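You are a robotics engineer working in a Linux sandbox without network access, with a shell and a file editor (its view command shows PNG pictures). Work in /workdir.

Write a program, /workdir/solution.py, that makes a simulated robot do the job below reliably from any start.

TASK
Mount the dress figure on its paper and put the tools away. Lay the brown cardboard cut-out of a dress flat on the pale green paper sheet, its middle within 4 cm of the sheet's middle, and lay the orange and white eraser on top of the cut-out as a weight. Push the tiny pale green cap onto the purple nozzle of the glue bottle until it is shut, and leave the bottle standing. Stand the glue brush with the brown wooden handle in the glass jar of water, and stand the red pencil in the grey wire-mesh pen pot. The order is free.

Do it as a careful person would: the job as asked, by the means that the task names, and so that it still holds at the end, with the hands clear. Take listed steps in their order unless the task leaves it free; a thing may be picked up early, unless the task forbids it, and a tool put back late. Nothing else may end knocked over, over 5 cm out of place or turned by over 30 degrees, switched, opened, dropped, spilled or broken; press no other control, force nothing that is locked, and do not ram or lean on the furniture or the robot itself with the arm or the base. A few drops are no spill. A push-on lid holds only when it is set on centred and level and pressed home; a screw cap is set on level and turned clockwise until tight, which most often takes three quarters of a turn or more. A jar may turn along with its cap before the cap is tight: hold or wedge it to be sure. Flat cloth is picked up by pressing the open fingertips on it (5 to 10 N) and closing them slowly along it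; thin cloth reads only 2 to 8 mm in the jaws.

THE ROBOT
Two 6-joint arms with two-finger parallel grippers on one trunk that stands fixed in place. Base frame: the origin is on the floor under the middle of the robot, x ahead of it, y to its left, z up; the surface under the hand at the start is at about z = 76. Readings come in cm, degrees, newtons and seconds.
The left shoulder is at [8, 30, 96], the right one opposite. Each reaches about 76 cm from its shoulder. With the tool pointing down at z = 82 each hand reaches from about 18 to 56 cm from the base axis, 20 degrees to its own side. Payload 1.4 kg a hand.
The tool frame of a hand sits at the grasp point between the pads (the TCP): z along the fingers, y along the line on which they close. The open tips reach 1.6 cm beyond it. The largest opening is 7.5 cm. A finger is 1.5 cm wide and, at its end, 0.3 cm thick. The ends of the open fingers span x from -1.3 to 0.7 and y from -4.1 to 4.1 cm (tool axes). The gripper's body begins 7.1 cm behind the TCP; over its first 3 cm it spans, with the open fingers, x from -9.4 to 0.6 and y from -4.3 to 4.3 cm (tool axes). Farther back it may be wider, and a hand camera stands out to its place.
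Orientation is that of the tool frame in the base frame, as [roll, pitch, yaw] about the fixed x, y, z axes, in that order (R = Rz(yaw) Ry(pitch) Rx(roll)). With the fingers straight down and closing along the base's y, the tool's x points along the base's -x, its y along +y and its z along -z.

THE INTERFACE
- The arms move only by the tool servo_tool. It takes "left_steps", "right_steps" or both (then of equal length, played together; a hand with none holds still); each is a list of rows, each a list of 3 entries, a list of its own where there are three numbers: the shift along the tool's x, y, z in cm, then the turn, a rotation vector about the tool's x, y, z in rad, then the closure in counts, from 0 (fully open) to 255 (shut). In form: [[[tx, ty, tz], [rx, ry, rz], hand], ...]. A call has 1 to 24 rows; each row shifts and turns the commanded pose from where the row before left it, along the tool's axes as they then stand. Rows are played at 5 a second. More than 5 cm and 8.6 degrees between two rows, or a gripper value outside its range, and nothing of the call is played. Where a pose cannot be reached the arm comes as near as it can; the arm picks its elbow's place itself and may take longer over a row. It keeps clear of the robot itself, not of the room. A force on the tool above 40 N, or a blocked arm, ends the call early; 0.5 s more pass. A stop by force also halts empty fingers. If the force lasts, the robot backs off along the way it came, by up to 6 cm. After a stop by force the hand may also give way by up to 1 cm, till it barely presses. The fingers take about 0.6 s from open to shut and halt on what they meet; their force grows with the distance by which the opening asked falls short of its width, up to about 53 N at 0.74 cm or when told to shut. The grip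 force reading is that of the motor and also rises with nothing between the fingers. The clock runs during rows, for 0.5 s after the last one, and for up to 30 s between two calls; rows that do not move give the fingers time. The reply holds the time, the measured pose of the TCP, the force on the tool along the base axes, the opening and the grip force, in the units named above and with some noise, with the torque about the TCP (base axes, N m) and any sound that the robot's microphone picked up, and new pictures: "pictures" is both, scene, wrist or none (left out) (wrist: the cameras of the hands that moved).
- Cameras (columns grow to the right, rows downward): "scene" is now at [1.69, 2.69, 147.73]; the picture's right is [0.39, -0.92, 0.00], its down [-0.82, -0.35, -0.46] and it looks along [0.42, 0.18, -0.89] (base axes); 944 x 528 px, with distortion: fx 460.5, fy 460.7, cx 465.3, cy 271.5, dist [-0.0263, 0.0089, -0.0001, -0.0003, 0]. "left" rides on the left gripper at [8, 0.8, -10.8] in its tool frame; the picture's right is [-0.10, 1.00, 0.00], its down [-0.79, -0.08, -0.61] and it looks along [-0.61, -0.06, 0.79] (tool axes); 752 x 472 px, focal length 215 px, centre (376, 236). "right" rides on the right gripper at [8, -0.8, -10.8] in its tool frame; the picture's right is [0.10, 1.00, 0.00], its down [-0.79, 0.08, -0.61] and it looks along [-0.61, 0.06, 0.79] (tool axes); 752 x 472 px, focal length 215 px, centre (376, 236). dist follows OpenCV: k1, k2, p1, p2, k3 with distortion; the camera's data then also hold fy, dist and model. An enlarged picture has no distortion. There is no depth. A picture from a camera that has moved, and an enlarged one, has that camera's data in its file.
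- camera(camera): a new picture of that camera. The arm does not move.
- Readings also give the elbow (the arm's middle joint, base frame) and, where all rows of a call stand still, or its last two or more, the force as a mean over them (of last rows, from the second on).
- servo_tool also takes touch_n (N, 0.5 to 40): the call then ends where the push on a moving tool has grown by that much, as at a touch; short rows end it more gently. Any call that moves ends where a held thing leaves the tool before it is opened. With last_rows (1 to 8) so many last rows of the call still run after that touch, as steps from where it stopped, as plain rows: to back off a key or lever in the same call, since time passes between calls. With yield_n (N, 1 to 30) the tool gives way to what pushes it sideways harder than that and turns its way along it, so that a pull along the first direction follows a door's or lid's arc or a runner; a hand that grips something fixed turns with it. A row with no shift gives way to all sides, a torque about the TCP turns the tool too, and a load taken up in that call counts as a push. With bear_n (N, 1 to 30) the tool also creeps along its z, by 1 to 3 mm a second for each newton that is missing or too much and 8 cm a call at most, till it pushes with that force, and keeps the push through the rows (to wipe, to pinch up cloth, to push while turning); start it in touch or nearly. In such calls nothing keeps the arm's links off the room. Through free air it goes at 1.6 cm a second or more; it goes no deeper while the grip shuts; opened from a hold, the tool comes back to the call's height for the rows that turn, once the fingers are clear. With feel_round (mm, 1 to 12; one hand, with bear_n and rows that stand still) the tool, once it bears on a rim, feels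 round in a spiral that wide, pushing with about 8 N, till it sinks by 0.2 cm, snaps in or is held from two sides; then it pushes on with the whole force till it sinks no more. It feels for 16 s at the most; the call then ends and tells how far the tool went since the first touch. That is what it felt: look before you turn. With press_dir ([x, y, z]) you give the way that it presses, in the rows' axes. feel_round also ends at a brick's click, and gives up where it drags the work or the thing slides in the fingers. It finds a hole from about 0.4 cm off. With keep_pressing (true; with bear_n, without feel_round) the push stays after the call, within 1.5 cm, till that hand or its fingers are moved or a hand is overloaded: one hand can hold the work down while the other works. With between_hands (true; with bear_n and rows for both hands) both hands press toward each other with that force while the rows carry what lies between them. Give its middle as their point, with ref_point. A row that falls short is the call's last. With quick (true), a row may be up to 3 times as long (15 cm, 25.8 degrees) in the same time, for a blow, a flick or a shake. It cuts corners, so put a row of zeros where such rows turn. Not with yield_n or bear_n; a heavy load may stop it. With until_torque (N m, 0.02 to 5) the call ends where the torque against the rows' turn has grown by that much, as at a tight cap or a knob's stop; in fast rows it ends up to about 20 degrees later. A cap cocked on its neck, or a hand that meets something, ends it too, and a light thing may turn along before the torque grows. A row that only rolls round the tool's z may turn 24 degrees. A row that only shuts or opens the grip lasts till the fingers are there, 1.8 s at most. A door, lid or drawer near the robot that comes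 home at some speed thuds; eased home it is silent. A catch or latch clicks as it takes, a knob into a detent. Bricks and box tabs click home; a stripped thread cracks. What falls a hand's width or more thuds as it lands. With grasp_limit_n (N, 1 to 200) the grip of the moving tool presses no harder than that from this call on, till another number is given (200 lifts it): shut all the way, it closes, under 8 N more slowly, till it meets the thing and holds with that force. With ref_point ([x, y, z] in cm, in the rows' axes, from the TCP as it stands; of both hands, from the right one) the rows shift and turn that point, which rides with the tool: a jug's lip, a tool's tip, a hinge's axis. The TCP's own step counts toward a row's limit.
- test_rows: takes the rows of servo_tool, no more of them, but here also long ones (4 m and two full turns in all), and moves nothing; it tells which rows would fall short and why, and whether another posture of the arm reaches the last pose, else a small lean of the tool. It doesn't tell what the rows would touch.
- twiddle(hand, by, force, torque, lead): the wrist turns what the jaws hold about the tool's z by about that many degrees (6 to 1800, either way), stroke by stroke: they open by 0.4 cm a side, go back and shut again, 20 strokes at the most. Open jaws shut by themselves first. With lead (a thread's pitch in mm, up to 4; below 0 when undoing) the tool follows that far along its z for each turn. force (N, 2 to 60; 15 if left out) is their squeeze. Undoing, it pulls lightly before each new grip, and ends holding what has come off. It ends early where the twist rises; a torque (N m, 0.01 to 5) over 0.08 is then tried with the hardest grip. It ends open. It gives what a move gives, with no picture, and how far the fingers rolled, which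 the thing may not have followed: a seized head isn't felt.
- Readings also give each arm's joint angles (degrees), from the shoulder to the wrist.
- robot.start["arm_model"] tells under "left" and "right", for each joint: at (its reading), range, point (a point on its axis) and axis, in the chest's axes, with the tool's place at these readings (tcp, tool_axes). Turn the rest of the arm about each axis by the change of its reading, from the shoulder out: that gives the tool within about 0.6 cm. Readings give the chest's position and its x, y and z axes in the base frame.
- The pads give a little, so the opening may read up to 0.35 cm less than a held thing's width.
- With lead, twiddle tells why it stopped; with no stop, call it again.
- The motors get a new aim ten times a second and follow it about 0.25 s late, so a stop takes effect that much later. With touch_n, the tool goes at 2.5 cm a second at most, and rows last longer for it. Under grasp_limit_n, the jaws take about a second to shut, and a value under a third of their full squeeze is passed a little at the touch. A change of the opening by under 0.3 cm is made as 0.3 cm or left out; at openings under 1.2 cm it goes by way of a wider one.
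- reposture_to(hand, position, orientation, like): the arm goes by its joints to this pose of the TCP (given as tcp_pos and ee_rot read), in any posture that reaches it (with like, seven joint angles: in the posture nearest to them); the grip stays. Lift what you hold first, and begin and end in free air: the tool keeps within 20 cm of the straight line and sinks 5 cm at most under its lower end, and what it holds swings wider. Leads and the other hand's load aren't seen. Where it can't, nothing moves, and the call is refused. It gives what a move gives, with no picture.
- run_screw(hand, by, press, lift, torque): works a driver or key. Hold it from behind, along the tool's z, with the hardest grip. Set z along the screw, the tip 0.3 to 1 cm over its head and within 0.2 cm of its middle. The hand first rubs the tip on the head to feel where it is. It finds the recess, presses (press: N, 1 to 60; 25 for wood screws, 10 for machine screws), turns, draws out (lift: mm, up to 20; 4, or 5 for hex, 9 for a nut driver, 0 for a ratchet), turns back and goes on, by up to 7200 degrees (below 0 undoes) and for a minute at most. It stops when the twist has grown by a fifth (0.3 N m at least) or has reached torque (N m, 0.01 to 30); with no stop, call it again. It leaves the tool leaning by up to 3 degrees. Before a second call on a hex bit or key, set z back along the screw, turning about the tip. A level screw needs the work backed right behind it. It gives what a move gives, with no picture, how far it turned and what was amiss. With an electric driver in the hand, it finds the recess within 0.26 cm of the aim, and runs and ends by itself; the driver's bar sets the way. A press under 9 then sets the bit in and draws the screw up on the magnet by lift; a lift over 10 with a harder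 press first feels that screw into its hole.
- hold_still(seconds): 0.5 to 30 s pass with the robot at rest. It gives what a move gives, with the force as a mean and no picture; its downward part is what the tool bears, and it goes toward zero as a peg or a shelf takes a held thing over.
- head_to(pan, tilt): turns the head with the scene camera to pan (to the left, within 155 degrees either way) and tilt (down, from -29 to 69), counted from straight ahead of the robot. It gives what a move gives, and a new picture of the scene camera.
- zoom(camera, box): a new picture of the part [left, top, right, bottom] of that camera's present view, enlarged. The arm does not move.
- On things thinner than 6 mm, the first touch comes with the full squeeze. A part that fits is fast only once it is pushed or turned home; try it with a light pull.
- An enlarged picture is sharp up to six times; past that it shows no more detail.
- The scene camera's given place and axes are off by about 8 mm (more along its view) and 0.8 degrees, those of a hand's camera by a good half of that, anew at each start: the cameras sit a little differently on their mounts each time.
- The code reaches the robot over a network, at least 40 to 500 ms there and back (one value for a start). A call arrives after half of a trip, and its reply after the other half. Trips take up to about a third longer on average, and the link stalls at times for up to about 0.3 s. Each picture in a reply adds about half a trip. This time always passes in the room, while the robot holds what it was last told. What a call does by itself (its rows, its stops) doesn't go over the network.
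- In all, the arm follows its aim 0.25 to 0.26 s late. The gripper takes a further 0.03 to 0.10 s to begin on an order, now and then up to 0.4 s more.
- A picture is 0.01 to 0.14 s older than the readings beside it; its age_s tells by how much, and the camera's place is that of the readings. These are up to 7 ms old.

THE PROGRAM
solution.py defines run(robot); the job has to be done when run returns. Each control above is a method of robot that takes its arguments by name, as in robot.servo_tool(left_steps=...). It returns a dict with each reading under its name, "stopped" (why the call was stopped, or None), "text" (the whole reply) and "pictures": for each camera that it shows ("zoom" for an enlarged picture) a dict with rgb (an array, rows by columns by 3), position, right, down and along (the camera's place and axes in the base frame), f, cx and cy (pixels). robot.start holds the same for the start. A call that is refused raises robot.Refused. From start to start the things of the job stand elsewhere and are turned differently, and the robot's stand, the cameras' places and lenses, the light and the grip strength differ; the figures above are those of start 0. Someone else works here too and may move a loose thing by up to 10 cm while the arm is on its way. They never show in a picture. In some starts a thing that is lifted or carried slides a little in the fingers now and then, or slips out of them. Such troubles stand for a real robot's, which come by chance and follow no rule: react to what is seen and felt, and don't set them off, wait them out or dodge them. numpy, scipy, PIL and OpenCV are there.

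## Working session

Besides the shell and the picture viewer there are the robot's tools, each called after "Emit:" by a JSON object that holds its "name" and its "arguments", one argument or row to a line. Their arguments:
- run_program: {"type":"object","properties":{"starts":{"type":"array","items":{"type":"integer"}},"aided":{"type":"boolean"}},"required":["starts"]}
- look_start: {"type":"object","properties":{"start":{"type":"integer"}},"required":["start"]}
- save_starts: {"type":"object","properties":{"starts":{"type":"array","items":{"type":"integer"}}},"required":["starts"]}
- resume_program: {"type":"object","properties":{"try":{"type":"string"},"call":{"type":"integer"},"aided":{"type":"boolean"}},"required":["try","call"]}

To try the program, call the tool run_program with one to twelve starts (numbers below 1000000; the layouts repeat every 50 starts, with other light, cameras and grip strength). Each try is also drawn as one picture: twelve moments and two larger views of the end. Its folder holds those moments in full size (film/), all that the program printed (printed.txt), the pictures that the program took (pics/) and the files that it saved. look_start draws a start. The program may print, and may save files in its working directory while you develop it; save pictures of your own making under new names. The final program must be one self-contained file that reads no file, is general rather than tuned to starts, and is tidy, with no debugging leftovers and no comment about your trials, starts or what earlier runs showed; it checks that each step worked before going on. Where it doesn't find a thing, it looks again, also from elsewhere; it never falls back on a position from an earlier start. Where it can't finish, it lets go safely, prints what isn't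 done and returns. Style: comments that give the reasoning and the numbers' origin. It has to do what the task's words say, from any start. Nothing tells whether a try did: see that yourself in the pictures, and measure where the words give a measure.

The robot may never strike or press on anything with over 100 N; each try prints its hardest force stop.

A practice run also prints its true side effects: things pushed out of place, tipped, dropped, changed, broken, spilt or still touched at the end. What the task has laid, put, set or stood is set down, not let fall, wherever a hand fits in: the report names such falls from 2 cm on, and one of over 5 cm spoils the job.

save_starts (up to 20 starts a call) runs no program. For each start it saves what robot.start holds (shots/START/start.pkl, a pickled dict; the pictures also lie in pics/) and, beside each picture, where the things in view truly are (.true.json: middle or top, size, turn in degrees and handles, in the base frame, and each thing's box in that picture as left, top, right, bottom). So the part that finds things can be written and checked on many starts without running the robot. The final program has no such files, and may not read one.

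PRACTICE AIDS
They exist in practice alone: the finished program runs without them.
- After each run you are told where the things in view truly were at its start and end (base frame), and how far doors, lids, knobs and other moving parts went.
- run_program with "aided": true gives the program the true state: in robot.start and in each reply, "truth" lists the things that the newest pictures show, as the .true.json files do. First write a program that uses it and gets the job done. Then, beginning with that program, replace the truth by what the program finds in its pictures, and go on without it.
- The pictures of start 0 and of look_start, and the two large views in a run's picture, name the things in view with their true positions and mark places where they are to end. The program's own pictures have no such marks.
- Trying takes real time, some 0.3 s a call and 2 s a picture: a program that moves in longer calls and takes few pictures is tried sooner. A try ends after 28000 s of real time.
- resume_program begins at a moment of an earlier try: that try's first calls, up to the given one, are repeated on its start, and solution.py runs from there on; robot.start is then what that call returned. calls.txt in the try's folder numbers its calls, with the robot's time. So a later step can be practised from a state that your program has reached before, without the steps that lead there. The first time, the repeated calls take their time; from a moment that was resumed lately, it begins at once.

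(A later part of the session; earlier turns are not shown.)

```bash
cd /workdir; cat dev/parts/0*.py dev/parts/10_kin.py dev/parts/20_calib.py
```

```text
import itertools

import cv2
import numpy as np
from scipy import ndimage
from scipy.sparse.csgraph import dijkstra
from scipy.spatial.transform import Rotation

# Lengths are in cm, angles in radians unless a name or a comment says degrees.
TABLE = 76.0
UP = np.array([0.0, 0.0, 1.0])
DOWN = np.diag([-1.0, 1.0, -1.0])       # the tool's axes with the fingers straight down
rad = np.radians


class Trouble(Exception):
    """A step did not work out; the job may look again and retry."""


# ---------------------------------------------------------------- geometry

def norm(v):
    return np.linalg.norm(v, axis=-1)


def unit(v):
    return np.asarray(v) / np.maximum(norm(v), 1e-9)[..., None]


def wrap(angle):
    return (angle + np.pi) % (2 * np.pi) - np.pi


def turn(axis, angle):
    """Rotation matrices about x, y or z (axis 0, 1, 2), one for each angle."""
    angle = np.asarray(angle, float)
    i, j = (axis + 1) % 3, (axis + 2) % 3
    R = np.zeros(angle.shape + (3, 3))
    R[..., axis, axis] = 1
    R[..., i, i] = R[..., j, j] = np.cos(angle)
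    R[..., j, i] = np.sin(angle)
    R[..., i, j] = -np.sin(angle)
    return R


def rot(vector):
    return Rotation.from_rotvec(vector).as_matrix()


def rotvec(R):
    return Rotation.from_matrix(R).as_rotvec()


def apply(R, v):
    """R @ v for stacks of matrices and of vectors."""
    return (R @ np.asarray(v, float)[..., None])[..., 0]


def inverse(R):
    return np.swapaxes(R, -1, -2)


def heading(yaw):
    return np.stack([np.cos(yaw), np.sin(yaw), np.zeros_like(yaw)], -1)


def grid(*axes):
    """All combinations of the values on the axes, as one flat array for each axis."""
    return [a.ravel() for a in np.meshgrid(*[np.asarray(a, float) for a in axes], indexing="ij")]


class Chain:
    """Closed-form kinematics of one arm, with the sizes of robot.start["arm_model"].

    The joints are counted alike for both arms: azimuth, shoulder, elbow, wrist pitch,
    wrist swing (0 is straight) and roll. Within the joints' ranges a pose has one solution.
    """

    USED = [0, 1, 3, 4, 5, 6]           # the readings hold a seventh joint that is fixed

    def __init__(self, start, side):
        model = start["arm_model"][side]
        mirror = 1.0 if side == "left" else -1.0
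        self.sign = np.array([-mirror, 1, 1, 1, -mirror, -mirror])
        limits = self.joints(np.transpose(model["range"]))
        self.low, self.high = limits.min(0), limits.max(0)
        at = self.joints(model["at"])
        base, shoulder, elbow, wrist, swing, _ = (np.array(model["point"])[self.USED]
                                                  + start["chest position"])
        self.base = np.array([base[0], base[1], shoulder[2]])
        self.lead = norm(shoulder - self.base)
        self.upper, self.fore = norm(elbow - shoulder), norm(wrist - elbow)
        self.bend = np.arccos((wrist - elbow)[2] / self.fore) - at[1] - at[2]
        link = apply(turn(2, at[0]) @ turn(1, at[1:4].sum()), UP)
        self.link = (swing - wrist) @ link
        tcp = np.array(model["tcp"]) + start["chest position"]
        self.tool = np.array(model["tool_axes"]) @ (tcp - wrist - self.link * link) * [1, 0, 1]

    def joints(self, readings):
        return rad(np.asarray(readings, float)[..., self.USED] - [0, 0, 0, 0, 90, 0]) * self.sign

    def skeleton(self, q):
        """Shoulder, elbow, wrist and the hand's pivot; the axes of the wrist link and the tool."""
        q = np.asarray(q, float)
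        plane = turn(2, q[..., 0])
        shoulder = self.base + self.lead * plane[..., 0]
        elbow = shoulder + self.upper * (plane @ turn(1, q[..., 1]))[..., 2]
        wrist = elbow + self.fore * (plane @ turn(1, q[..., 1] + q[..., 2] + self.bend))[..., 2]
        link = plane @ turn(1, q[..., 1:4].sum(-1))
        pivot = wrist + self.link * link[..., 2]
        return shoulder, elbow, wrist, pivot, link, link @ turn(0, q[..., 4]) @ turn(2, q[..., 5])

    def pose(self, q):
        *_, pivot, _, R = self.skeleton(q)
        return pivot + R @ self.tool, R

    def solve(self, p, R):
        """The joints for a pose; out of reach, the elbow's angle is NaN."""
        pivot = p - R @ self.tool - self.base
        azimuth = np.arctan2(pivot[..., 1], pivot[..., 0])
        M = turn(2, -azimuth) @ R
        swing = np.arcsin(np.clip(-M[..., 1, 2], -1, 1))
        pitch = np.arctan2(M[..., 0, 2], M[..., 2, 2]) % (2 * np.pi)
        roll = np.arctan2(M[..., 1, 0], M[..., 1, 1])
        out = norm(pivot[..., :2]) - self.lead - self.link * np.sin(pitch)
        up = pivot[..., 2] - self.link * np.cos(pitch)
        cosine = (out**2 + up**2 - self.upper**2 - self.fore**2) / (2 * self.upper * self.fore)
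        fold = np.arccos(np.where(np.abs(cosine) <= 1, cosine, np.nan))
        shoulder = np.arctan2(out, up) - np.arctan2(self.fore * np.sin(fold),
                                                    self.upper + self.fore * np.cos(fold))
        elbow = fold - self.bend
        return np.stack([azimuth, shoulder, elbow, pitch - shoulder - elbow, swing, roll], -1)

    def jacobian(self, q):
        """Shift and turn of the tool (6 rows) for each joint (6 columns)."""
        p, R = self.pose(q)
        ps, Rs = self.pose(q + 1e-4 * np.eye(6))
        return np.hstack([ps - p, rotvec(Rs @ R.T)]).T / 1e-4

    def read(self, reply, side):
        """The motors' angles. Joints are read to 0.1 degrees only; the TCP's 0.1 mm sharpens them."""
        q = self.joints(reply[side + "_joint angles"])
        miss = np.array(reply[side + "_tcp_pos"]) - self.pose(q)[0]
        J = self.jacobian(q)[:3]
        return q + J.T @ np.linalg.solve(J @ J.T + 100 * np.eye(3), miss)


# ---------------------------------------------------------------- pictures and calibration

class View:
    """A picture without distortion. `place` gives the camera's pose as now calibrated."""

    def __init__(self, picture, place, arm=None):
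        self.rgb, self.place, self.arm = picture["rgb"], place, arm
        if arm:
            self.motors, self.sag = arm.motors, np.zeros(6)
        self.f = np.array([picture["f"], picture.get("fy", picture["f"])], float)
        self.c = np.array([picture["cx"], picture["cy"]], float)
        self.size, self.maps = np.array(self.rgb.shape[1::-1]), {}
        if np.any(picture.get("dist", 0)):
            K = np.array([[self.f[0], 0, self.c[0]], [0, self.f[1], self.c[1]], [0, 0, 1]])
            self.rgb = cv2.undistort(self.rgb, K, np.array(picture["dist"], float))
        self.update()

    def update(self):
        self.p, self.R = self.place(self)

    def image(self, local):
        """The pixels of points given in the camera's axes."""
        return local[..., :2] / np.maximum(local[..., 2:], 1e-3) * self.f + self.c

    def project(self, points):
        return self.image((np.asarray(points) - self.p) @ self.R)

    def local_rays(self, pixels):
        xy = (np.asarray(pixels, float) - self.c) / self.f
        return np.concatenate([xy, np.ones_like(xy[..., :1])], -1)

    def hit(self, pixels, z):
        """Where the pixels' rays meet the height z."""
        rays = self.local_rays(pixels) @ self.R.T
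        return self.p + rays * ((z - self.p[2]) / np.minimum(rays[..., 2], -1e-3))[..., None]

    def holds(self, pixels, margin=0):
        return np.all((pixels >= margin) & (pixels <= self.size - 1 - margin), -1)

    def pixels(self):
        return np.stack(np.meshgrid(np.arange(self.size[0]), np.arange(self.size[1])), -1)


def camera_pose(picture):
    u, _, vt = np.linalg.svd(np.column_stack([picture[k] for k in ("right", "down", "along")]))
    return np.array(picture["position"], float), u @ vt


def sample(image, pixels, border=0.0):
    """Bilinear samples of an image at an array of pixels of any shape."""
    flat = np.clip(pixels, -9999, 9999).reshape(-1, 2).astype(np.float32)
    padded = np.resize(flat, (-(-len(flat) // 1024), 1024, 2))      # remap limits a side's length
    out = cv2.remap(image, padded, None, cv2.INTER_LINEAR, borderValue=(border,) * 4)
    return out.reshape((-1,) + image.shape[2:])[:len(flat)].reshape(pixels.shape[:-1] + image.shape[2:])


def blur(image, sigma):
    return cv2.GaussianBlur(image, (0, 0), sigma)


def texture(rgb):
    """Band-passed log colour, which the cameras' gains and casts drop out of."""
    level = np.log(rgb.astype(np.float32) + 25)
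    return blur(level, 1.0) - blur(level, 4.0)


def fingertip(view, due):
    """The pixel of a fingertip due near `due`: the top of the dark wedge that rises from below."""
    offsets = np.stack(np.meshgrid(np.arange(-16, 16, 0.25), np.arange(-14, 24, 0.25)), -1)
    level = sample(view.rgb.mean(-1, dtype=np.float32), due + offsets)
    dark, light = np.percentile(level[-20:], 15), np.median(level[:30])
    labels, _ = ndimage.label(level < (dark + light) / 2)
    rows, columns = np.nonzero(labels == np.bincount(labels[-1], minlength=2)[1:].argmax() + 1)
    if light < 2 * dark or len(rows) == 0 or rows.min() == 0:
        return None
    top = rows < rows.min() + 6
    return due + offsets[rows.min(), 0] + [0.25 * columns[top].mean(), 0]


class Calibration:
    """Finds where the hands and cameras truly are.

    The hands lie several degrees from their readings: each joint has an offset and each arm's
    base a shift. Corners seen by the scene camera are found again in the hands' pictures, and one
    bundle adjustment fits these errors, the cameras' mounts and the corners' heights to them.
    The fingertips, which a hand's camera always sees, tie its mount to the hand.
    """

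    # x holds the scene camera's shift and turn, then for each arm six joint offsets, the base's shift
    # and the camera's shift and turn. Their spreads follow the errors that the interface states.
    SPREAD = np.r_[[0.7, 0.7, 1.2], rad([0.5] * 3),
                   np.tile(np.r_[rad([0.8, 0.6, 1, 2.5, 2.5, 2.5]), 0.7, 0.4, 0.4, [0.6] * 3, rad([0.3] * 3)], 2)]
    SAG = rad(0.17)                     # backlash and bending: each picture's own error in each joint
    PATCH = 11                          # half the side of a matched patch, in pixels
    TIPS = np.array([[0.57, -3.93, 1.6], [0.57, 3.93, 1.6]])    # the open fingers' ends, tool axes

    def __init__(self, arms):
        self.arms, self.x = arms, np.zeros(len(self.SPREAD))
        self.sightings, self.tips = [], []

    def first(self, arm):
        return 6 + 15 * self.arms.index(arm)

    def share(self, arm, x=None):
        return (self.x if x is None else x)[self.first(arm):][:15]

    def scene_pose(self, given, x=None):
        x = self.x if x is None else x
        return given[0] + given[1] @ x[:3], given[1] @ rot(x[3:6])

    def mount(self, arm, x=None):
        share = self.share(arm, x)
        return arm.mount[0] + share[9:12], arm.mount[1] @ rot(share[12:])

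    def hand_camera_pose(self, arm, motors, x=None):
        share = self.share(arm, x)
        p, R = arm.nominal.pose(motors + share[:6])
        shift, axes = self.mount(arm, x)
        return p + share[6:9] + R @ shift, R @ axes

    def set_reference(self, view, given):
        """Picks the landmarks: strong corners in the part of the table that the arms reach."""
        self.reference, self.given = view, given
        tex = texture(view.rgb)
        strength = sum(cv2.cornerMinEigenVal(tex[..., k], 5) for k in range(3))
        ground = view.hit(view.pixels(), TABLE)
        strength *= (ground[..., 0] > 20) & (norm(ground[..., :2]) < 105) & view.holds(view.pixels(), 12)
        peaks = np.argwhere((strength == cv2.dilate(strength, np.ones((9, 9)))) & (strength > 2e-4))
        self.corners = peaks[np.argsort(-strength[tuple(peaks.T)])][:300, ::-1].astype(float)
        self.heights = np.full(len(self.corners), 0.1)

    def landmarks(self, x, heights):
        p, R = self.scene_pose(self.given, x)
        rays = self.reference.local_rays(self.corners) @ R.T
        return p + rays * ((TABLE + heights - p[2]) / rays[:, 2])[:, None]

    def match(self, view, reach):
        """Finds the landmarks in a hand's picture, within `reach` pixels of where they are due."""
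        expected = texture(sample(self.reference.rgb, self.reference.project(view.hit(view.pixels(), TABLE))))
        seen, r = texture(view.rgb), self.PATCH
        flat = self.reference.hit(self.corners, TABLE)
        sources, due = view.project(flat), view.project(self.landmarks(self.x, self.heights))
        # Past 3.5 camera heights the table is seen too flatly; the gripper fills the lower middle.
        usable = (view.holds(sources, r + 1) & view.holds(due, r + 2)
                  & (norm(flat - view.p) < 3.5 * (view.p[2] - TABLE))
                  & ~((due[:, 1] > view.c[1] - 20) & (np.abs(due[:, 0] - view.c[0]) < 180)))
        ids, pixels = [], []
        for i in np.flatnonzero(usable):
            u, v = np.rint(sources[i]).astype(int)
            left, top = np.maximum(np.rint(due[i]).astype(int) - r - reach, 0)
            window = seen[top:top + 2 * (r + reach) + 1, left:left + 2 * (r + reach) + 1]
            fit = cv2.matchTemplate(window, expected[v - r:v + r + 1, u - r:u + r + 1], cv2.TM_CCOEFF_NORMED)
            _, best, _, (a, b) = cv2.minMaxLoc(fit)
            if best > 0.65 and 0 < a < fit.shape[1] - 1 and 0 < b < fit.shape[0] - 1:
                before, after = fit[[b, b - 1], [a - 1, a]], fit[[b, b + 1], [a + 1, a]]
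                fraction = 0.5 * (before - after) / (before + after - 2 * best - 1e-9)
                ids.append(i)
                pixels.append(fraction + [left + a + r, top + b + r] + sources[i] - [u, v])
        return np.array(ids, int), np.reshape(pixels, (-1, 2))

    def agreeing(self, view, ids, pixels):
        """Keeps the matches that one turn of the camera, of under 12 degrees, explains."""
        due = unit(self.landmarks(self.x, self.heights)[ids] - view.p)
        seen = unit(view.local_rays(pixels) @ view.R.T)
        best = np.zeros(len(ids), bool)
        for pair in np.random.default_rng(0).integers(max(len(ids), 1), size=(150 * (len(ids) > 5), 2)):
            if due[pair[0]] @ due[pair[1]] < 0.99:
                guess = Rotation.align_vectors(due[pair], seen[pair])[0]
                close = norm(guess.apply(seen) - due) < 0.03
                if guess.magnitude() < rad(12) and close.sum() > best.sum():
                    best = close
        return ids[best], pixels[best]

    def find_tips(self, views):
        """Notes each fingertip's pixel, as the median over pictures with different backgrounds."""
        self.tips = []
        for arm, tip in itertools.product(self.arms, self.TIPS):
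            own = [view for view in views if view.arm is arm]
            due = own[0].image((tip - arm.mount[0]) @ arm.mount[1])
            found = [pixel for pixel in (fingertip(view, due) for view in own) if pixel is not None]
            if found:
                self.tips.append((own[0], tip, np.median(found, 0)))

    def fit(self, views):
        """A wide search for the landmarks, then two narrow ones as the estimate settles."""
        self.find_tips(views)
        for reach, slack in ((40, 6.0), (10, 2.0), (4, 0.8)):
            self.sightings = []
            for view in views:
                found = self.match(view, reach)
                self.sightings.append((view, *(self.agreeing(view, *found) if reach > 10 else found)))
            self.adjust(slack)
        for arm in self.arms:
            arm.offset, arm.chain.base = self.share(arm)[:6], arm.nominal.base + self.share(arm)[6:9]

    def misses(self, x, heights):
        """Pixel errors of all sightings of landmarks, then of the fingertips."""
        landmarks, out = self.landmarks(x, heights), []
        for view, ids, pixels in self.sightings:
            p, R = self.hand_camera_pose(view.arm, view.motors + view.sag, x)
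            out.append(view.image((landmarks[ids] - p) @ R) - pixels)
        for view, tip, pixel in self.tips:
            shift, axes = self.mount(view.arm, x)
            out.append(view.image((tip - shift) @ axes) - pixel)
        return np.vstack(out)

    def adjust(self, slack, rounds=7):
        """Gauss-Newton with Cauchy weights, so that moved, tall or mismatched corners drop out."""
        views, ids, _ = zip(*self.sightings)
        ends = np.cumsum([0] + [len(own) for own in ids])
        n, m = len(self.x), len(self.heights)
        for _ in range(rounds):
            miss = self.misses(self.x, self.heights)
            J = np.zeros((len(miss), 2, n + m + 6 * len(views)))
            for k, step in enumerate(np.diag(self.SPREAD * 1e-3)):
                J[..., k] = (self.misses(self.x + step, self.heights) - miss) / step[k]
            rise = (self.misses(self.x, self.heights + 1e-3) - miss) / 1e-3
            J[np.arange(ends[-1]), :, n + np.concatenate(ids)] = rise[:ends[-1]]
            for k, view in enumerate(views):
                own = J[ends[k]:ends[k + 1]]
                own[..., n + m + 6 * k:][..., :6] = own[..., self.first(view.arm):][..., :6]
            weight = 1 / (slack**2 + norm(miss) ** 2)
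            weight[ends[-1]:] = 6.0
            # Most corners lie on the table or on thin things; a few stand well above it.
            over = self.heights - 0.1
            prior = np.r_[self.SPREAD**-2, 1 / (0.3**2 + 2 * over**2), np.full(6 * len(views), self.SAG**-2)]
            values = np.concatenate([self.x, over] + [view.sag for view in views])
            J, weight = J.reshape(-1, J.shape[2]), np.repeat(weight, 2)
            step = np.linalg.solve(J.T @ (J * weight[:, None]) + np.diag(prior),
                                   J.T @ (weight * miss.ravel()) + prior * values)
            self.x, self.heights = self.x - step[:n], self.heights - step[n:n + m]
            for view, change in zip(views, step[n + m:].reshape(-1, 6)):
                view.sag = view.sag - change
        for view in (self.reference, *views):
            view.update()

    def support(self, arm):
        """How many sightings by this hand's camera the fit meets within 1.5 pixels."""
        landmarks = self.landmarks(self.x, self.heights)
        return sum(int(np.sum(norm(view.project(landmarks[ids]) - pixels) < 1.5))
                   for view, ids, pixels in self.sightings if view.arm is arm)cat: 'dev/parts/0*.py': No such file or directory
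```

```bash
cd /workdir; cat dev/parts/25_see.py dev/parts/28_body.py
```

```text
# ---------------------------------------------------------------- finding things

def ramp(x, zero, one):
    return np.clip((x - zero) / (one - zero), 0, 1)


# How much a pixel is of a colour, from three log ratios to the white table: lightness,
# green against red and blue, and red against blue. Shadows change the first one only.
COLOURS = {
    "sheet": lambda light, green, warm: ramp(green, 0.01, 0.13) * ramp(warm, 0.2, 0.05),
    "mint": lambda light, green, warm: (ramp(green, 0.005, 0.09) * ramp(warm, 0.3, 0.15)
                                        * ramp(light, -1.6, -1.2)),
    "label": lambda light, green, warm: ramp(green, 0.04, 0.15) * ramp(light, -0.5, -0.9) * ramp(warm, 0.2, 0.05),
    "brown": lambda light, green, warm: (ramp(warm, 0.08, 0.45) * ramp(warm, 1.1, 0.8)
                                         * ramp(np.abs(green - 0.04), 0.2, 0.1)),
    "orange": lambda light, green, warm: ramp(warm, 0.45, 1.2) * ramp(np.abs(green - 0.08), 0.3, 0.15),
    "red": lambda light, green, warm: ramp(green, -0.03, -0.28) * ramp(warm, 0.1, 0.4),
    "purple": lambda light, green, warm: ramp(green, -0.02, -0.17) * ramp(warm, 0.3, 0.1) * ramp(light, -0.3, -0.8),
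    "grey": lambda light, green, warm: (ramp(light, 0.3, -1.1) * ramp(light, -2.0, -1.5)
                                        * ramp(np.hypot(2 * green, warm), 0.4, 0.22)),
}


def colour_map(view, name):
    if not view.maps:
        level = np.log(blur(view.rgb.astype(np.float32), 0.7) + 8)
        red, green, blue = np.moveaxis(level, -1, 0)
        ratios = np.stack([level.mean(-1), green - (red + blue) / 2, red - blue], -1)
        # The table is the least green of what is bright; the sheet is nearly as bright.
        bright = ratios[::5, ::5][view.rgb[::5, ::5].max(-1) < 250]
        bright = bright[bright[:, 0] >= np.percentile(bright[:, 0], 65)]
        table = bright[bright[:, 1] <= np.percentile(bright[:, 1], 50)]
        view.maps["ratios"] = np.moveaxis(ratios - np.median(table, 0), -1, 0)
    if name not in view.maps:
        view.maps[name] = COLOURS[name](*view.maps["ratios"]).astype(np.float32)
    return view.maps[name]


class Edge:
    """Points on the border of a patch of one colour, with their outward normals.

    An edge that faces away from the camera is seen `rise` higher (the top of a side wall).
    `depth` is how far inward from each point the patch has its middle.
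    """

    def __init__(self, colour, weight, points, normals, depth, rise=0.0):
        self.colour, self.weight, self.rise = colour, weight, rise
        self.points, self.normals = np.float32(points), np.float32(normals)
        self.depth = np.float32(np.broadcast_to(depth, len(points)))


def slab(colour, profile, low, high, count):
    """The edge of a flat thing, symmetric about its x axis; `profile` lists (x, half width)."""
    half = np.array(profile, float)
    loop = np.vstack([half, half[::-1] * [1, -1], half[:1]])
    length = np.r_[0, np.cumsum(norm(np.diff(loop, axis=0)))]
    at = (np.arange(count) + 0.5) / count * length[-1]
    here, ahead = (np.column_stack([np.interp(s, length, c) for c in loop.T] + [np.full(count, low)])
                   for s in (at, at + 0.01))
    return Edge(colour, 1.0, here, unit(np.cross(UP, ahead - here)), half[:, 1].max() / 2, high - low)


def arc(colour, weight, x, radius, middle, half=80, count=7, outward=1, depth=9.0):
    """Part of a circle round a thing's x axis; angles are degrees from the side facing the camera."""
    out = turn(0, rad(middle + np.linspace(-half, half, count))) @ UP
    return Edge(colour, weight, radius * out + [x, 0, 0], outward * out, min(radius, depth))


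def flanks(colour, weight, profile, count):
    """The two side lines of a round thing; `profile` lists (x, radius)."""
    stations, radii = np.transpose(profile)
    x, side = grid(np.linspace(stations[0], stations[-1], 2 * count + 1)[1::2], [-1, 1])
    radius = np.interp(x, stations, radii)
    return Edge(colour, weight, np.column_stack([x, radius * side, 0 * x]), np.outer(side, [0, 1, 0]), radius)


def end(colour, weight, x, outward):
    return Edge(colour, weight, [[x, 0, 0]], [[outward, 0, 0]], 1.0)


class Shape:
    """What a thing looks like. Its x axis is its long one; round things spin on it to face a camera.

    On the table it has the attitude `rest`, its origin `level` above the top, and looks the same again
    after a turn by `symmetry` (0: any turn). The first edge's colour shows `core` above its origin,
    or `ring` to one side of that where something may lie on it.
    `bulk` lists cylinders (from x, to x, radius) that hold it. A score of `sure` is a clear sighting.
    """

    def __init__(self, edges, bulk, sure, symmetry=0.0, flat=False, rest=np.eye(3), level=0.0,
                 core=0.0, ring=0.0, step=0.5):
        self.edges, self.bulk, self.sure, self.flat = edges, bulk, sure, flat
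        self.rest, self.level, self.step = rest, level, step
        self.cores = core * UP + np.unique(ring * heading(rad(np.arange(0, 360, 45))), axis=0)
        self.reach = max(norm((edge.points @ rest.T)[:, :2]).max() for edge in edges)
        self.turns = np.arange(0, symmetry, min(1.3 * step / self.reach, 0.3)) if symmetry else np.zeros(1)
        self.slides = np.diag([1, 1, 1, 1, 1, 1 / self.reach])[[0, 1, 5] if symmetry else [0, 1]]

    def score(self, view, p, R, gap):
        """For each pose, the share of the outline that shows as a step in colour (1: all of it)."""
        p = np.reshape(p, (-1, 3))
        eye, R = view.p - p, np.broadcast_to(R, (len(p), 3, 3))
        if not self.flat:
            side = unit(np.cross(eye, R[..., 0]))
            R = np.stack([R[..., 0], side, np.cross(R[..., 0], side)], -1)
        axes, origin = np.float32(inverse(R) @ view.R), np.float32(-eye @ view.R)[:, None]
        total = 0.0
        for edge in self.edges:
            points, normals = edge.points @ axes + origin, edge.normals @ axes
            if edge.rise:
                points += edge.rise * axes[:, 2:] * (np.sum(points * normals, -1, keepdims=True) > 0)
            pairs = np.stack([points - np.minimum(gap, edge.depth)[:, None] * normals, points + gap * normals])
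            inner, outer = sample(colour_map(view, edge.colour), view.image(pairs), np.nan)
            step = np.nan_to_num(inner - outer)
            soft = 0.08 if edge.colour == "grey" else 0.4      # glass and mesh are faint
            total = total + edge.weight * (1 + soft) * np.mean(step / (np.abs(step) + soft), -1)
        return total / sum(edge.weight for edge in self.edges)

    def search(self, view, middle, radius, count=3):
        """The likeliest poses on the table within `radius` of `middle`, from one picture."""
        x, y = grid(*[np.arange(-radius, radius, self.step)] * 2)
        p = np.column_stack([x + middle[0], y + middle[1], np.full(len(x), TABLE + self.level)])
        shown = sample(colour_map(view, self.edges[0].colour), view.project(p[:, None] + self.cores)).max(1) > 0.3
        p, Rs = p[shown & (np.hypot(x, y) < radius)], turn(2, self.turns) @ self.rest
        scores = np.array([self.score(view, p, R, self.step) for R in Rs] if len(p) else [[]])
        found = []
        while len(found) < count and scores.size and scores.max() > 0.25:
            k, i = np.unravel_index(scores.argmax(), scores.shape)
            found.append((p[i], Rs[k]))
            scores[:, norm(p - p[i]) < 3] = 0
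        return found

    def refine(self, views, p, R, moves, gaps):
        """Climbs the score over `moves` (rows of shift and turn for a step of 1 cm), ever finer."""
        steps = np.transpose(grid(*[[0, -1, 1]] * len(moves))) @ moves
        for gap in gaps:
            for size in (gap, gap / 2, gap / 4):
                for _ in range(5):
                    ps, Rs = p + size * steps[:, :3], rot(size * steps[:, 3:]) @ R
                    best = sum(self.score(view, ps, Rs, gap) for view in views).argmax()
                    p, R = ps[best], Rs[best]
                    if best == 0:
                        break
        return p, R


# Sizes in cm, measured on enlarged pictures.
UPRIGHT = turn(1, -np.pi / 2)
DRESS = [(-8.6, 2.4), (-8.2, 2.35), (-7.65, 0.65), (-3.95, 0.65), (-3.8, 3.35), (-1.5, 3.25), (0.3, 2.7),
         (1.75, 1.95), (2.85, 1.3), (4.5, 1.65), (6.2, 2.2), (6.95, 0.6), (8.0, 0.75), (8.6, 0.3)]
CAP = [(0, 0.75), (2.3, 0.52)]
SHAPES = {
    "sheet": Shape([slab("sheet", [(-14.75, 10.5), (14.75, 10.5)], 0.1, 0.1, 40)], [], 0.25, np.pi, True,
                   ring=10.0, step=1.5),
    "cut-out": Shape([slab("brown", DRESS, 0.2, 0.3, 56)], [], 0.55, 2 * np.pi, True, core=0.3, step=0.6),
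    # Only the orange sleeve stands out; the white end juts 2.3 cm from one of its ends.
    "eraser": Shape([slab("orange", [(-1.95, 1.1), (1.95, 1.1)], -0.6, 0.6, 24)], [(-4.2, 4.2, 1.0)], 0.5,
                    np.pi, True, level=0.6, core=0.6, step=0.4),
    "pencil": Shape([flanks("red", 1, [(-6.7, 0.39), (6.7, 0.39)], 12), end("red", 0.1, -6.7, -1),
                     end("red", 0.1, 6.7, 1)], [(-8.8, 8.8, 0.4)], 0.6, np.pi, level=0.4),
    "brush": Shape([flanks("brown", 1, [(-9.2, 0.2), (-1, 0.55), (2, 0.58), (4.8, 0.48)], 10),
                    flanks("brown", 0.3, [(7.1, 0.85), (9.2, 0.9)], 2), end("brown", 0.1, -9.2, -1),
                    end("brown", 0.1, 4.8, 1), end("brown", 0.1, 7.1, -1), end("brown", 0.1, 9.2, 1)],
                   [(-9.2, 9.2, 0.7)], 0.72, 2 * np.pi, level=0.6),
    "cap": Shape([flanks("mint", 1, CAP, 4), arc("mint", 0.8, *CAP[0], 0), arc("mint", 0.8, *CAP[1], 180)],
                 [(0, 2.3, 0.75)], 0.6, rest=UPRIGHT, core=1.2, step=0.3),
    "bottle": Shape([flanks("purple", 1, [(9.3, 1.12), (10.5, 1.1)], 3), arc("purple", 1, 9.3, 1.12, 0),
                     arc("purple", 0.7, 10.5, 1.1, 180), flanks("purple", 0.5, [(11.6, 0.33), (12.8, 0.17)], 3),
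                     flanks("label", 0.8, [(2, 1.95), (6, 1.95)], 4)],
                    [(0, 8.5, 2.0), (8.5, 10.5, 1.2), (10.5, 13.1, 0.6)], 0.42, rest=UPRIGHT, core=10.0, step=0.4),
    "jar": Shape([arc("grey", 1.5, 4.8, 3.15, 180, count=11), arc("grey", 0.7, 4.8, 3.15, 0, 50),
                  flanks("grey", 1, [(0.5, 3.45), (4.8, 3.45)], 4), arc("grey", 1, 0, 3.4, 0)],
                 [(0, 8.8, 3.5)], 0.52, rest=UPRIGHT, core=4.8, step=0.4),
    "pot": Shape([arc("grey", 1, 0.3, 3.8, 180), arc("grey", 1, 0, 3.95, 0), flanks("grey", 1, [(1, 3.9), (9, 3.9)], 5),
                  arc("grey", 1, 9.8, 4.0, 180, count=11, depth=0.2),
                  arc("grey", 1, 9.3, 3.75, 180, 60, outward=-1, depth=0.2),
                  arc("grey", 1, 9.6, 3.75, 0, 60, outward=-1, depth=0.2)],
                 [(0, 9.8, 4.0)], 0.4, rest=UPRIGHT, core=0.3, step=0.4),
}


class Thing:
    """A thing of the job and its pose as last seen (None before it is found)."""

    def __init__(self, name):
        self.name, self.shape, self.p, self.R = name, SHAPES[name], None, None

    def at(self, x):
        return self.p + x * self.R[:, 0]


# ---------------------------------------------------------------- keeping clear

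def hand_spheres(width):
    """Rows of centre and radius, in tool axes, that fill the hand at an opening.

    A finger is a plate that widens from 1.4 cm at its tip to 10 cm at the palm, and thickens
    from 0.3 to 2.4 cm. Behind the palm come the motor, and the camera on its boom.
    """
    spheres = []
    for z, r, back, count in ((1.35, 0.25, -0.7, 2), (0, 0.4, -2.1, 3), (-1.6, 0.65, -3.6, 3),
                              (-3.3, 0.9, -5.2, 4), (-5.2, 1.2, -8.6, 4)):
        spheres += [(x, side * (width / 2 + r), z, r) for x in np.linspace(0.65 - r, back, count) for side in (-1, 1)]
    spheres += [(x, y, -7.3, 1.4) for x in np.linspace(-0.6, -8.4, 4) for y in (-3, 0, 3)]
    return np.array(spheres + [(-4.4, 0, -11, 3.2), (-4.4, 0, -14.5, 3.2), (1, 0, -12.2, 1.5),
                               (5, 0, -12.2, 1.5), (8.8, 0, -11.9, 2.8)])


def arm_spheres(chain, q):
    """Centres and radii along the arm, from the wrist's motor back to the upper arm."""
    shoulder, elbow, wrist, pivot, link, _ = chain.skeleton(q)
    centres = [pivot - 5 * link[..., 0], pivot - 8 * link[..., 0], pivot]
    centres += [wrist + (elbow - wrist) * t for t in (0, 0.2, 0.4, 0.6, 0.8, 1)]
    centres += [elbow + (shoulder - elbow) * 0.25]
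    return np.stack(centres, -2), np.array([3.5, 3.5, 3.5, 4.5, 4, 4, 4, 4.5, 5.5, 4.5])


def load_spheres(shape, hold):
    """Spheres, in tool axes, that fill a thing held at the pose `hold` in the tool's frame."""
    p, R = hold
    bulk = shape.bulk or [(-shape.reach, shape.reach, 1.0)]
    return np.array([[*(p + x * R[:, 0]), r] for low, high, r in bulk
                     for x in np.linspace(low + r, high - r, 2 + int((high - low) / 3))])


def outside(beyond):
    """The signed distance to a box or cylinder, from the distances beyond each pair of its faces."""
    return norm(np.maximum(beyond, 0)) + np.minimum(beyond.max(-1), 0)


class Space:
    """The room for an arm at one opening and with one load, among the given things."""

    FLOOR = TABLE + 15.0                # travel above this passes over the bottle, the tallest thing
    # The robot's plate juts over the table: middle and half size. On it stand the mast and the arms' bases.
    PLATE = np.array([[0.0, 0.0, 83.0], [15.3, 43.2, 3.0]])
    POSTS = [(np.array([0.0, 0.0, 116.0]), UP, 30.0, 3.5), (np.array([6.0, 30.0, 92.0]), UP, 7.0, 5.5),
             (np.array([6.0, -30.0, 92.0]), UP, 7.0, 5.5)]

    def __init__(self, arm, things, width, load=np.zeros((0, 4))):
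        self.arm, self.chain = arm, arm.chain
        self.hand, self.loaded = np.vstack([hand_spheres(width), load]), len(load)
        self.cylinders = self.POSTS + [(thing.at((low + high) / 2), thing.R[:, 0], (high - low) / 2, r)
                                       for thing in things if thing.p is not None for low, high, r in thing.shape.bulk]

    def gaps(self, q):
        """For each posture: the least gap to anything, and the height of the hand's lowest point."""
        p, R = self.chain.pose(q)
        hand = p[..., None, :] + self.hand[:, :3] @ inverse(R)
        links, link_radii = arm_spheres(self.chain, q)
        points, radii = np.concatenate([hand, links], -2), np.r_[self.hand[:, 3], link_radii]
        gap = outside(np.abs(points - self.PLATE[0]) - self.PLATE[1])
        for middle, axis, half, radius in self.cylinders:
            along = (points - middle) @ axis
            out = np.stack([np.abs(along) - half, norm(points - middle - along[..., None] * axis) - radius], -1)
            gap = np.minimum(gap, outside(out))
        # The fingers' ends and the load may meet the table; the hand may not meet its own arm.
        height = points[..., 2] - TABLE
        raised = np.r_[self.hand[:len(self.hand) - self.loaded, 2] < -3, [False] * self.loaded, link_radii > 0]
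        gap = np.minimum(gap, np.where(raised, height, 99)) - radii
        free = (self.hand[:, 2] > -6) | (self.hand[:, 0] > 4)
        own = norm(hand[..., free, None, :] - links[..., None, 4:, :]) - self.hand[free, 3, None] - link_radii[4:]
        return np.minimum(gap.min(-1), own.min((-1, -2))), (points[..., 2] - radii).min(-1)

    def slack(self, q):
        """Degrees to the nearest joint limit; the arm follows badly within 14 of a straight elbow."""
        low = np.maximum(self.chain.low, [-9, -9, rad(14) - self.chain.bend, -9, -9, -9])
        motors = q - self.arm.offset
        return np.nan_to_num(np.degrees(np.minimum(motors - low, self.chain.high - motors)).min(-1), nan=-99)

    def strain(self, q):
        """A cost for each posture: it grows near limits and obstacles, and is infinite at them."""
        slack = self.slack(q)
        cost, usable = np.full(slack.shape, np.inf), slack > 2
        gap = self.gaps(q[usable])[0]
        cost[usable] = np.where(gap > 0.5, 2 * ramp(slack[usable], 14, 2) ** 2 + 3 * ramp(gap, 3, 0.5) ** 2, np.inf)
        return cost

    def route(self, start, goal):
        """Joint waypoints that keep clear and do their travel above the floor level.

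        The shortest way is sought in a graph of both ends, raised copies of them and a few high postures.
        """
        nodes = [start, goal]
        for q in (start, goal):
            p, R = self.chain.pose(q)
            inward = unit((self.chain.base - p) * [1, 1, 0])
            nodes += [self.chain.solve(p + side + up * UP, R) for up in (0, 5, 10, 15, 22)
                      for side in (0 * UP, 4 * inward, 10 * inward, [5, 0, 0], [11, 0, 0])][1:]
            nodes += [np.r_[q[0], rad([shoulder, 70, 60]), share * q[4:]] for shoulder in (5, 25) for share in (0, 1)]
        nodes = np.array(nodes)
        nodes = np.vstack([nodes[:2], nodes[2:][np.isfinite(self.strain(nodes[2:]))]])
        # An end that is tight or low already must not bar every way from it.
        gaps, lowest = self.gaps(nodes[:2])
        needed, ground = min(1.0, gaps.min() - 0.2), min(TABLE + 2.0, lowest.min() - 0.3)
        first, second = np.triu_indices(len(nodes), 1)
        q = np.linspace(nodes[first], nodes[second], 7)
        gap, low = self.gaps(q)
        steps = np.diff(self.chain.pose(q)[0], axis=0)
        turning = np.abs(q[1] - q[0]).max(-1)
        danger = 6 * ramp(low, self.FLOOR, self.FLOOR - 8) + 6 * ramp(gap, 4, 0.5) ** 2
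        lengths = (norm(steps) + 10 * turning + (danger[1:] + danger[:-1]) / 2 * (norm(steps[..., :2]) + 10 * turning))
        graph = np.zeros((len(nodes),) * 2)
        graph[first, second] = np.where((gap.min(0) > needed) & (low.min(0) > ground), 3 + lengths.sum(0), 0)
        while True:
            before = dijkstra(graph, directed=False, indices=1, return_predecessors=True)[1]
            if before[0] < 0:
                raise Trouble("there is no clear way")
            way = [0]
            while way[-1] != 1:
                way.append(before[way[-1]])
            gap, low = self.gaps(np.linspace(nodes[way[:-1]], nodes[way[1:]], 40))
            blocked = np.flatnonzero((gap.min(0) <= needed) | (low.min(0) <= ground))
            if len(blocked) == 0:
                return nodes[way[1:]]
            for k in blocked:
                graph[way[k], way[k + 1]] = graph[way[k + 1], way[k]] = 0
```

```bash
cd /workdir; cat dev/parts/30_motion.py dev/parts/35_plan.py
```

```text
# ---------------------------------------------------------------- moving the arms

class Arm:
    """One arm. `motors` are its readings; `q` and `pose` are corrected by the calibration.

    Each joint acts as a spring toward its command, against dry friction. So a command is put
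    ahead by the joint's play in the direction of travel, and further ahead to make a force.
    """

    PLAY = rad([0.2, 0.65, 0.4, 0.3, 0.35, 0.3])            # measured by reversing each joint
    STIFFNESS = np.array([8e3, 8e3, 8e3, 1e3, 1e3, 1e3])    # N cm per radian, measured by pressing on the table
    FULL = 7.5                                              # the largest opening

    def __init__(self, rig, side):
        start = rig.robot.start
        self.rig, self.side = rig, side
        self.nominal = Chain(start, side)                           # as the robot reckons
        self.chain, self.offset = Chain(start, side), np.zeros(6)   # as calibrated
        self.motors = self.command = self.nominal.read(start, side)
        p, R = self.nominal.pose(self.motors)
        eye, axes = camera_pose(start["pictures"][side])
        self.mount = R.T @ (eye - p), R.T @ axes
        self.closure = 0

    @property
    def q(self):
        return self.motors + self.offset

    @property
    def pose(self):
        return self.chain.pose(self.q)

    @property
    def width(self):
        return self.rig.reply[self.side + "_width"]

    def commands(self, path, pace):
        """One command for each row along the joint waypoints, eased in and out.

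        At pace 1 a row is 4 cm or 7 degrees (the limits are 5 cm and 8.6 degrees).
        """
        path = np.vstack([self.motors, np.reshape(path, (-1, 6)) - self.offset])
        dense = np.vstack([path[:1]] + [np.linspace(a, b, 13)[1:] for a, b in zip(path, path[1:])])
        p, R = self.chain.pose(dense)
        turns = np.maximum(norm(rotvec(inverse(R[:-1]) @ R[1:])), np.abs(np.diff(dense, axis=0)).max(1))
        length = np.r_[0, np.cumsum(np.maximum(norm(np.diff(p, axis=0)) / 4, turns / rad(7)) / pace + 1e-9)]
        shares = np.ones(int(np.ceil(length[-1] + 1.5)) if length[-1] > 1 else 1)
        if len(shares) > 2:
            shares[[0, -1]] = 0.45, 0.3
        marks = np.r_[0, np.cumsum(shares)] / shares.sum() * length[-1]
        aims = np.column_stack([np.interp(marks, length, joint) for joint in dense.T])
        commands, lead = [], self.command - self.motors
        for before, aim in zip(aims, aims[1:]):
            pull = np.clip(np.abs(aim - before) / rad(0.05), 0, 1)
            lead = lead + pull * (self.PLAY * np.sign(aim - before) - lead)
            commands.append(aim + lead)
        return commands

    def rows(self, commands):
        """The rows that lead through the commands; a step too long for one row is split."""
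        chain = [self.command]
        for command in commands:
            (a, b), (A, B) = self.chain.pose(np.array([chain[-1], command]))
            count = 1 + int(max(norm(b - a) / 4.8, norm(rotvec(A.T @ B)) / rad(8.3)))
            chain += list(np.linspace(chain[-1], command, count + 1)[1:])
        p, R = self.chain.pose(np.array(chain))
        shifts, turns = apply(inverse(R[:-1]), np.diff(p, axis=0)), rotvec(inverse(R[:-1]) @ R[1:])
        return [[shift.tolist(), turned.tolist(), self.closure] for shift, turned in zip(shifts, turns)]

    def travel(self, space, q, pace=1.0):
        self.rig.send({self: self.commands(space.route(self.q, q), pace)}, rest=1)

    def slide(self, goal, R=None, pace=0.4):
        """Moves the TCP in a straight line, at the attitude R or else the present one."""
        p, now = self.pose
        path = self.chain.solve(np.linspace(p, goal, 2 + int(norm(goal - p) / 1.5))[1:], now if R is None else R)
        if not np.isfinite(path).all():
            raise Trouble("the arm cannot reach along its way")
        self.rig.send({self: self.commands(path, pace)})

    def settle(self, goal, within=0.1):
        """Trims what friction leaves of the TCP's error, with the elbow and the light wrist joints."""
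        for _ in range(4):
            miss = goal - self.pose[0]
            if norm(miss * [1, 1, 0.6]) < within:
                break
            J = self.chain.jacobian(self.q)[:3] * [0, 0, np.abs(miss[2]) > within, 1, 1, 0]
            self.rig.send({self: self.commands(self.q + J.T @ np.linalg.solve(J @ J.T + 9 * np.eye(3), miss), 0.3)})

    def touch_down(self, goal, R, beyond):
        """Lowers to `goal` and on by up to `beyond` till something bears the hand; tells if it did.

        The arm gives 1 cm for 4.5 N, so lagging its aim by 0.35 cm is a light touch.
        """
        for depth in np.arange(0.4, beyond + 0.2, 0.4):
            self.slide(goal - depth * UP, R, 0.12)
            if self.pose[0][2] > goal[2] - depth + 0.35:
                return True
        return False

    def push(self, q, force):
        """Presses straight down with `force` from the posture q, then lets up. Returns the TCP under load."""
        lead = self.chain.jacobian(q)[:3].T @ (-force * UP) / self.STIFFNESS
        rest = q - self.offset
        try:
            self.rig.send({self: list(np.linspace(self.command, rest + lead, 9)[1:])}, rest=2)
            return self.pose[0]
        finally:
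            self.rig.send({self: list(np.linspace(self.command, self.motors, 5)[1:])})

    def open(self, width, rows=1):
        """Sets the opening, over several rows where the fingers are to part gently."""
        for step in np.linspace(self.width, width, rows + 1)[1:]:
            self.closure = int(255 * np.clip(1 - step / self.FULL, 0, 1))
            self.rig.send({self: [self.command]})

    def shut(self, squeeze):
        self.closure = 255
        self.rig.send({self: [self.command]}, rest=3, grasp_limit_n=squeeze)


class Rig:
    """The robot with its calibration: plays commands and takes pictures."""

    def __init__(self, robot):
        self.robot, self.reply = robot, robot.start
        self.arms = [Arm(self, "left"), Arm(self, "right")]
        self.calibration = Calibration(self.arms)

    def note(self, reply):
        self.reply = reply
        for arm in self.arms:
            arm.motors = arm.nominal.read(reply, arm.side)

    def send(self, commands, rest=0, **options):
        """Plays each arm's commands, all arms together, then `rest` still rows."""
        rows = {arm: arm.rows(own) for arm, own in commands.items()}
        count = max(map(len, rows.values())) + rest
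        for arm, own in rows.items():
            own += [[[0, 0, 0], [0, 0, 0], arm.closure]] * (count - len(own))
        for part in np.array_split(np.arange(count), -(-count // 24)):
            self.note(self.robot.servo_tool(**{arm.side + "_steps": own[part[0]:part[-1] + 1]
                                               for arm, own in rows.items()}, **options))
            cut = self.reply["stopped"] or ("out of reach" in self.reply["text"] and "a pose was out of reach")
            if cut:
                for arm in commands:    # the robot has put its command back to where the arm is
                    arm.command = arm.motors
                raise Trouble(cut)
        for arm, own in commands.items():
            arm.command = own[-1]

    def view(self, picture, arm=None):
        if arm:
            return View(picture, lambda view: self.calibration.hand_camera_pose(arm, view.motors + view.sag), arm)
        given = camera_pose(picture)
        return View(picture, lambda view: self.calibration.scene_pose(given))

    def look(self, arm=None):
        """A picture from an arm's hand, or else from the head."""
        camera = arm.side if arm else "scene"
        return self.view(self.robot.camera(camera=camera)["pictures"][camera], arm)

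    def zoom(self, view, point, radius):
        """An enlargement that shows `radius` round a point; the camera must not have moved since `view`."""
        half = np.clip(view.f[0] * radius / norm(point - view.p), view.size[1] / 12, view.size[1] / 2)
        half = half * view.size / view.size[1]
        middle = np.clip(view.project(point), half, view.size - half)
        reply = self.robot.zoom(camera=view.arm.side if view.arm else "scene",
                                box=np.rint(np.r_[middle - half, middle + half]).astype(int).tolist())
        return self.view(reply["pictures"]["zoom"], view.arm)


# ---------------------------------------------------------------- choosing grasps and places

class Poses:
    """A stack of poses with a cost for each."""

    def __init__(self, p, R, cost):
        self.p, self.R, self.cost = np.reshape(p, (-1, 3)), np.reshape(R, (-1, 3, 3)), np.reshape(cost, -1)


def pinches(thing, stations, yaws, tilts, rolls, height, lowest):
    """Tool poses whose pads pass through a point of the thing, with the tips `lowest` above the table.

    `stations` are (x along the thing, cost). Tilt (degrees) is about the line of closing and is
    positive with the camera underneath; roll lifts one finger above the other.
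    """
    k, yaw, tilt, roll = grid(range(len(stations)), rad(yaws), rad(tilts), rad(rolls))
    x, cost = np.array(stations, float)[k.astype(int)].T
    R = turn(2, yaw + np.arctan2(-thing.R[0, 1], thing.R[1, 1])) @ turn(0, roll) @ turn(1, -tilt) @ DOWN
    # The flat tip, 1.6 cm beyond the TCP, is 1.4 cm wide: a tilt puts its corner lower.
    tip = TABLE + lowest + 0.68 * np.abs(R[:, 2, 0]) + 1.5 * np.abs(R[:, 2, 1])
    point = (thing.p + np.outer(x, thing.R[:, 0])) * [1, 1, 0] + (TABLE + height) * UP
    return point + R[..., 2] * ((tip - point[:, 2]) / R[:, 2, 2] - 1.6)[:, None], R, cost + (roll / rad(10)) ** 2, tilt


class Step:
    """One step of the job: how its thing is gripped and where it is to go."""

    TILTS = [-20, -10, 0, 10, 20, 30, 40, 48]       # beyond these the hand's body meets the table
    YAWS = rad(np.arange(0, 360, 10))

    def __init__(self, thing, target):
        self.thing, self.target = thing, target

    def others(self, things):
        return [thing for thing in things if thing is not self.thing]

    def meets(self, middle):
        """Whether the hand is meant to come right up to the obstacle with this middle."""
        return False


class MountFigure(Step):
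    text = "lay the cut-out on the sheet"
    opening, widths, squeeze, rise, touches = 5.6, (1.9, 4.2), 12, 4.0, True

    def grasps(self):
        """Across the waist, whose notch centres the figure in the jaws."""
        p, R, cost, tilt = pinches(self.thing, [(2.95, 0)], [0, 180], self.TILTS, [0], 0.15, 0.0)
        return Poses(p, R, cost + (tilt / rad(25)) ** 2)

    def places(self):
        """The sheet's middle, or up to 2.4 cm off it where the arm needs that."""
        yaw, off, way = grid(self.YAWS, [0, 1.2, 2.4], rad([-45, 0, 45]))
        p = self.target.p + off[:, None] * heading(way) + 0.05 * UP
        return Poses(p, turn(2, yaw), (off / 1.5) ** 2)


class WeighDown(Step):
    text = "lay the eraser on the cut-out"
    opening, widths, squeeze, rise, touches = 5.0, (0.7, 2.7), 15, 4.0, False

    def grasps(self):
        p, R, cost, tilt = pinches(self.thing, [(0, 0)], [0, 180], self.TILTS + [55, 60], [-20, -10, 0, 10, 20], 0.7, 0.2)
        return Poses(p, R, cost + (tilt / rad(30)) ** 2)

    def places(self):
        """On the skirt, the figure's broadest part, and best along the figure."""
        yaw, x = grid(self.YAWS, [-0.9, -2.0, 0.2])
        p = self.target.p + np.outer(x, self.target.R[:, 0]) + 0.9 * UP
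        return Poses(p, turn(2, yaw) @ self.target.R, 0.7 * np.sin(yaw) ** 2 + 0.5 * np.abs(x + 0.9))


class CapBottle(Step):
    text = "push the cap onto the bottle"
    opening, widths, squeeze, rise, touches = 3.6, (0.6, 1.7), 30, 3.5, False
    SEAT = 10.9                         # the height of the shut cap's rim

    def meets(self, middle):
        return norm(middle - self.target.at(11)) < 2

    def grasps(self):
        p, R, cost, tilt = pinches(self.thing, [(0, 0)], np.arange(0, 360, 10), [-10, 0, 15, 30], [0], 1.3, 0.8)
        return Poses(p, R, cost + (tilt / rad(12)) ** 2)

    def places(self):
        return Poses(np.tile(self.target.at(self.SEAT), (len(self.YAWS), 1)), turn(2, self.YAWS) @ UPRIGHT, 0 * self.YAWS)


class StandIn(Step):
    """Stands a stick in a vessel, its +x end down (the brush's bristles)."""

    opening, widths, squeeze, touches = 3.2, (0.25, 1.3), 40, True

    def __init__(self, thing, target):
        super().__init__(thing, target)
        self.text = f"stand the {thing.name} in the {target.name}"
        self.depth = target.shape.bulk[0][1]
        self.rise = self.depth + 1.5
        self.ends = [0, np.pi] if thing.name == "pencil" else [0]

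    def grasps(self):
        """So far up the stick that the fingers stay above the rim."""
        stations = [(-3.5, 0.3), (-5, 0), (-6.5, 0.5)]
        stations += [(-x, cost) for x, cost in stations if len(self.ends) > 1]
        p, R, cost, tilt = pinches(self.thing, stations, [0, 180], self.TILTS, [0], self.thing.shape.level, 0.0)
        return Poses(p, R, cost + (tilt / rad(60)) ** 2)

    def places(self):
        """The lower end just above the bottom; a lean keeps the shaft and that end equally far from the wall."""
        yaw, lean, side, flip = grid(self.YAWS, rad([-18, 0, 10, 18]), rad([-15, 0, 15]), self.ends)
        down = turn(2, yaw) @ turn(0, side) @ turn(1, np.pi / 2 - lean)
        axis = down[..., 0]
        foot = self.target.p + 1.0 * UP - axis * [1, 1, 0] / axis[:, 2:] * (self.depth - 1) / 2
        slant = np.arccos(-axis[:, 2])
        return Poses(foot - self.thing.shape.bulk[0][1] * axis, down @ turn(2, flip), ((slant - rad(15)) / rad(15)) ** 2)


def held_at(tool_p, tool_R, p, R):
    """The pose (p, R) in the frame of the tool."""
    return apply(inverse(tool_R), p - tool_p), inverse(tool_R) @ R


def best_pose(space, poses, rise, tries=None):
    """The cheapest of the tool's poses that is clear, as is the pose `rise` above it: (cost, index)."""
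    low, high = (space.chain.solve(poses.p + up * UP, poses.R) for up in (0, rise))
    cost = np.where(np.minimum(space.slack(low), space.slack(high)) > 2, poses.cost, np.inf)
    usable = np.isfinite(cost)
    cost[usable] += space.strain(low[usable]) + 0.5 * space.strain(high[usable])
    return cost


def releases(step, arm, things, hold, places):
    """The tool's poses for the thing's places, costed for this arm and this hold."""
    R = places.R @ hold[1].T
    tools = Poses(places.p - R @ hold[0], R, places.cost + (1 + R[:, 2, 2]) ** 2)
    space = Space(arm, step.others(things), step.opening - 1.5)
    space.cylinders = [c for c in space.cylinders if not step.meets(c[0])]
    tools.cost = best_pose(space, tools, step.rise)
    return tools


def plan(step, arms, things, places):
    """The cheapest way to do a step with one hold: (cost, arm, the tool's p and R at the grasp)."""
    thing, grasps, best = step.thing, step.grasps(), (np.inf, None, None, None)
    for arm in arms:
        costs = best_pose(Space(arm, step.others(things), step.opening), grasps, 4.0)
        for k in np.argsort(costs):
            if costs[k] >= best[0] - 0.1:
                break
            hold = held_at(grasps.p[k], grasps.R[k], thing.p, thing.R)
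            cost = costs[k] + releases(step, arm, things, hold, places).cost.min()
            if cost < best[0]:
                best = cost, arm, grasps.p[k], grasps.R[k]
    return best
```

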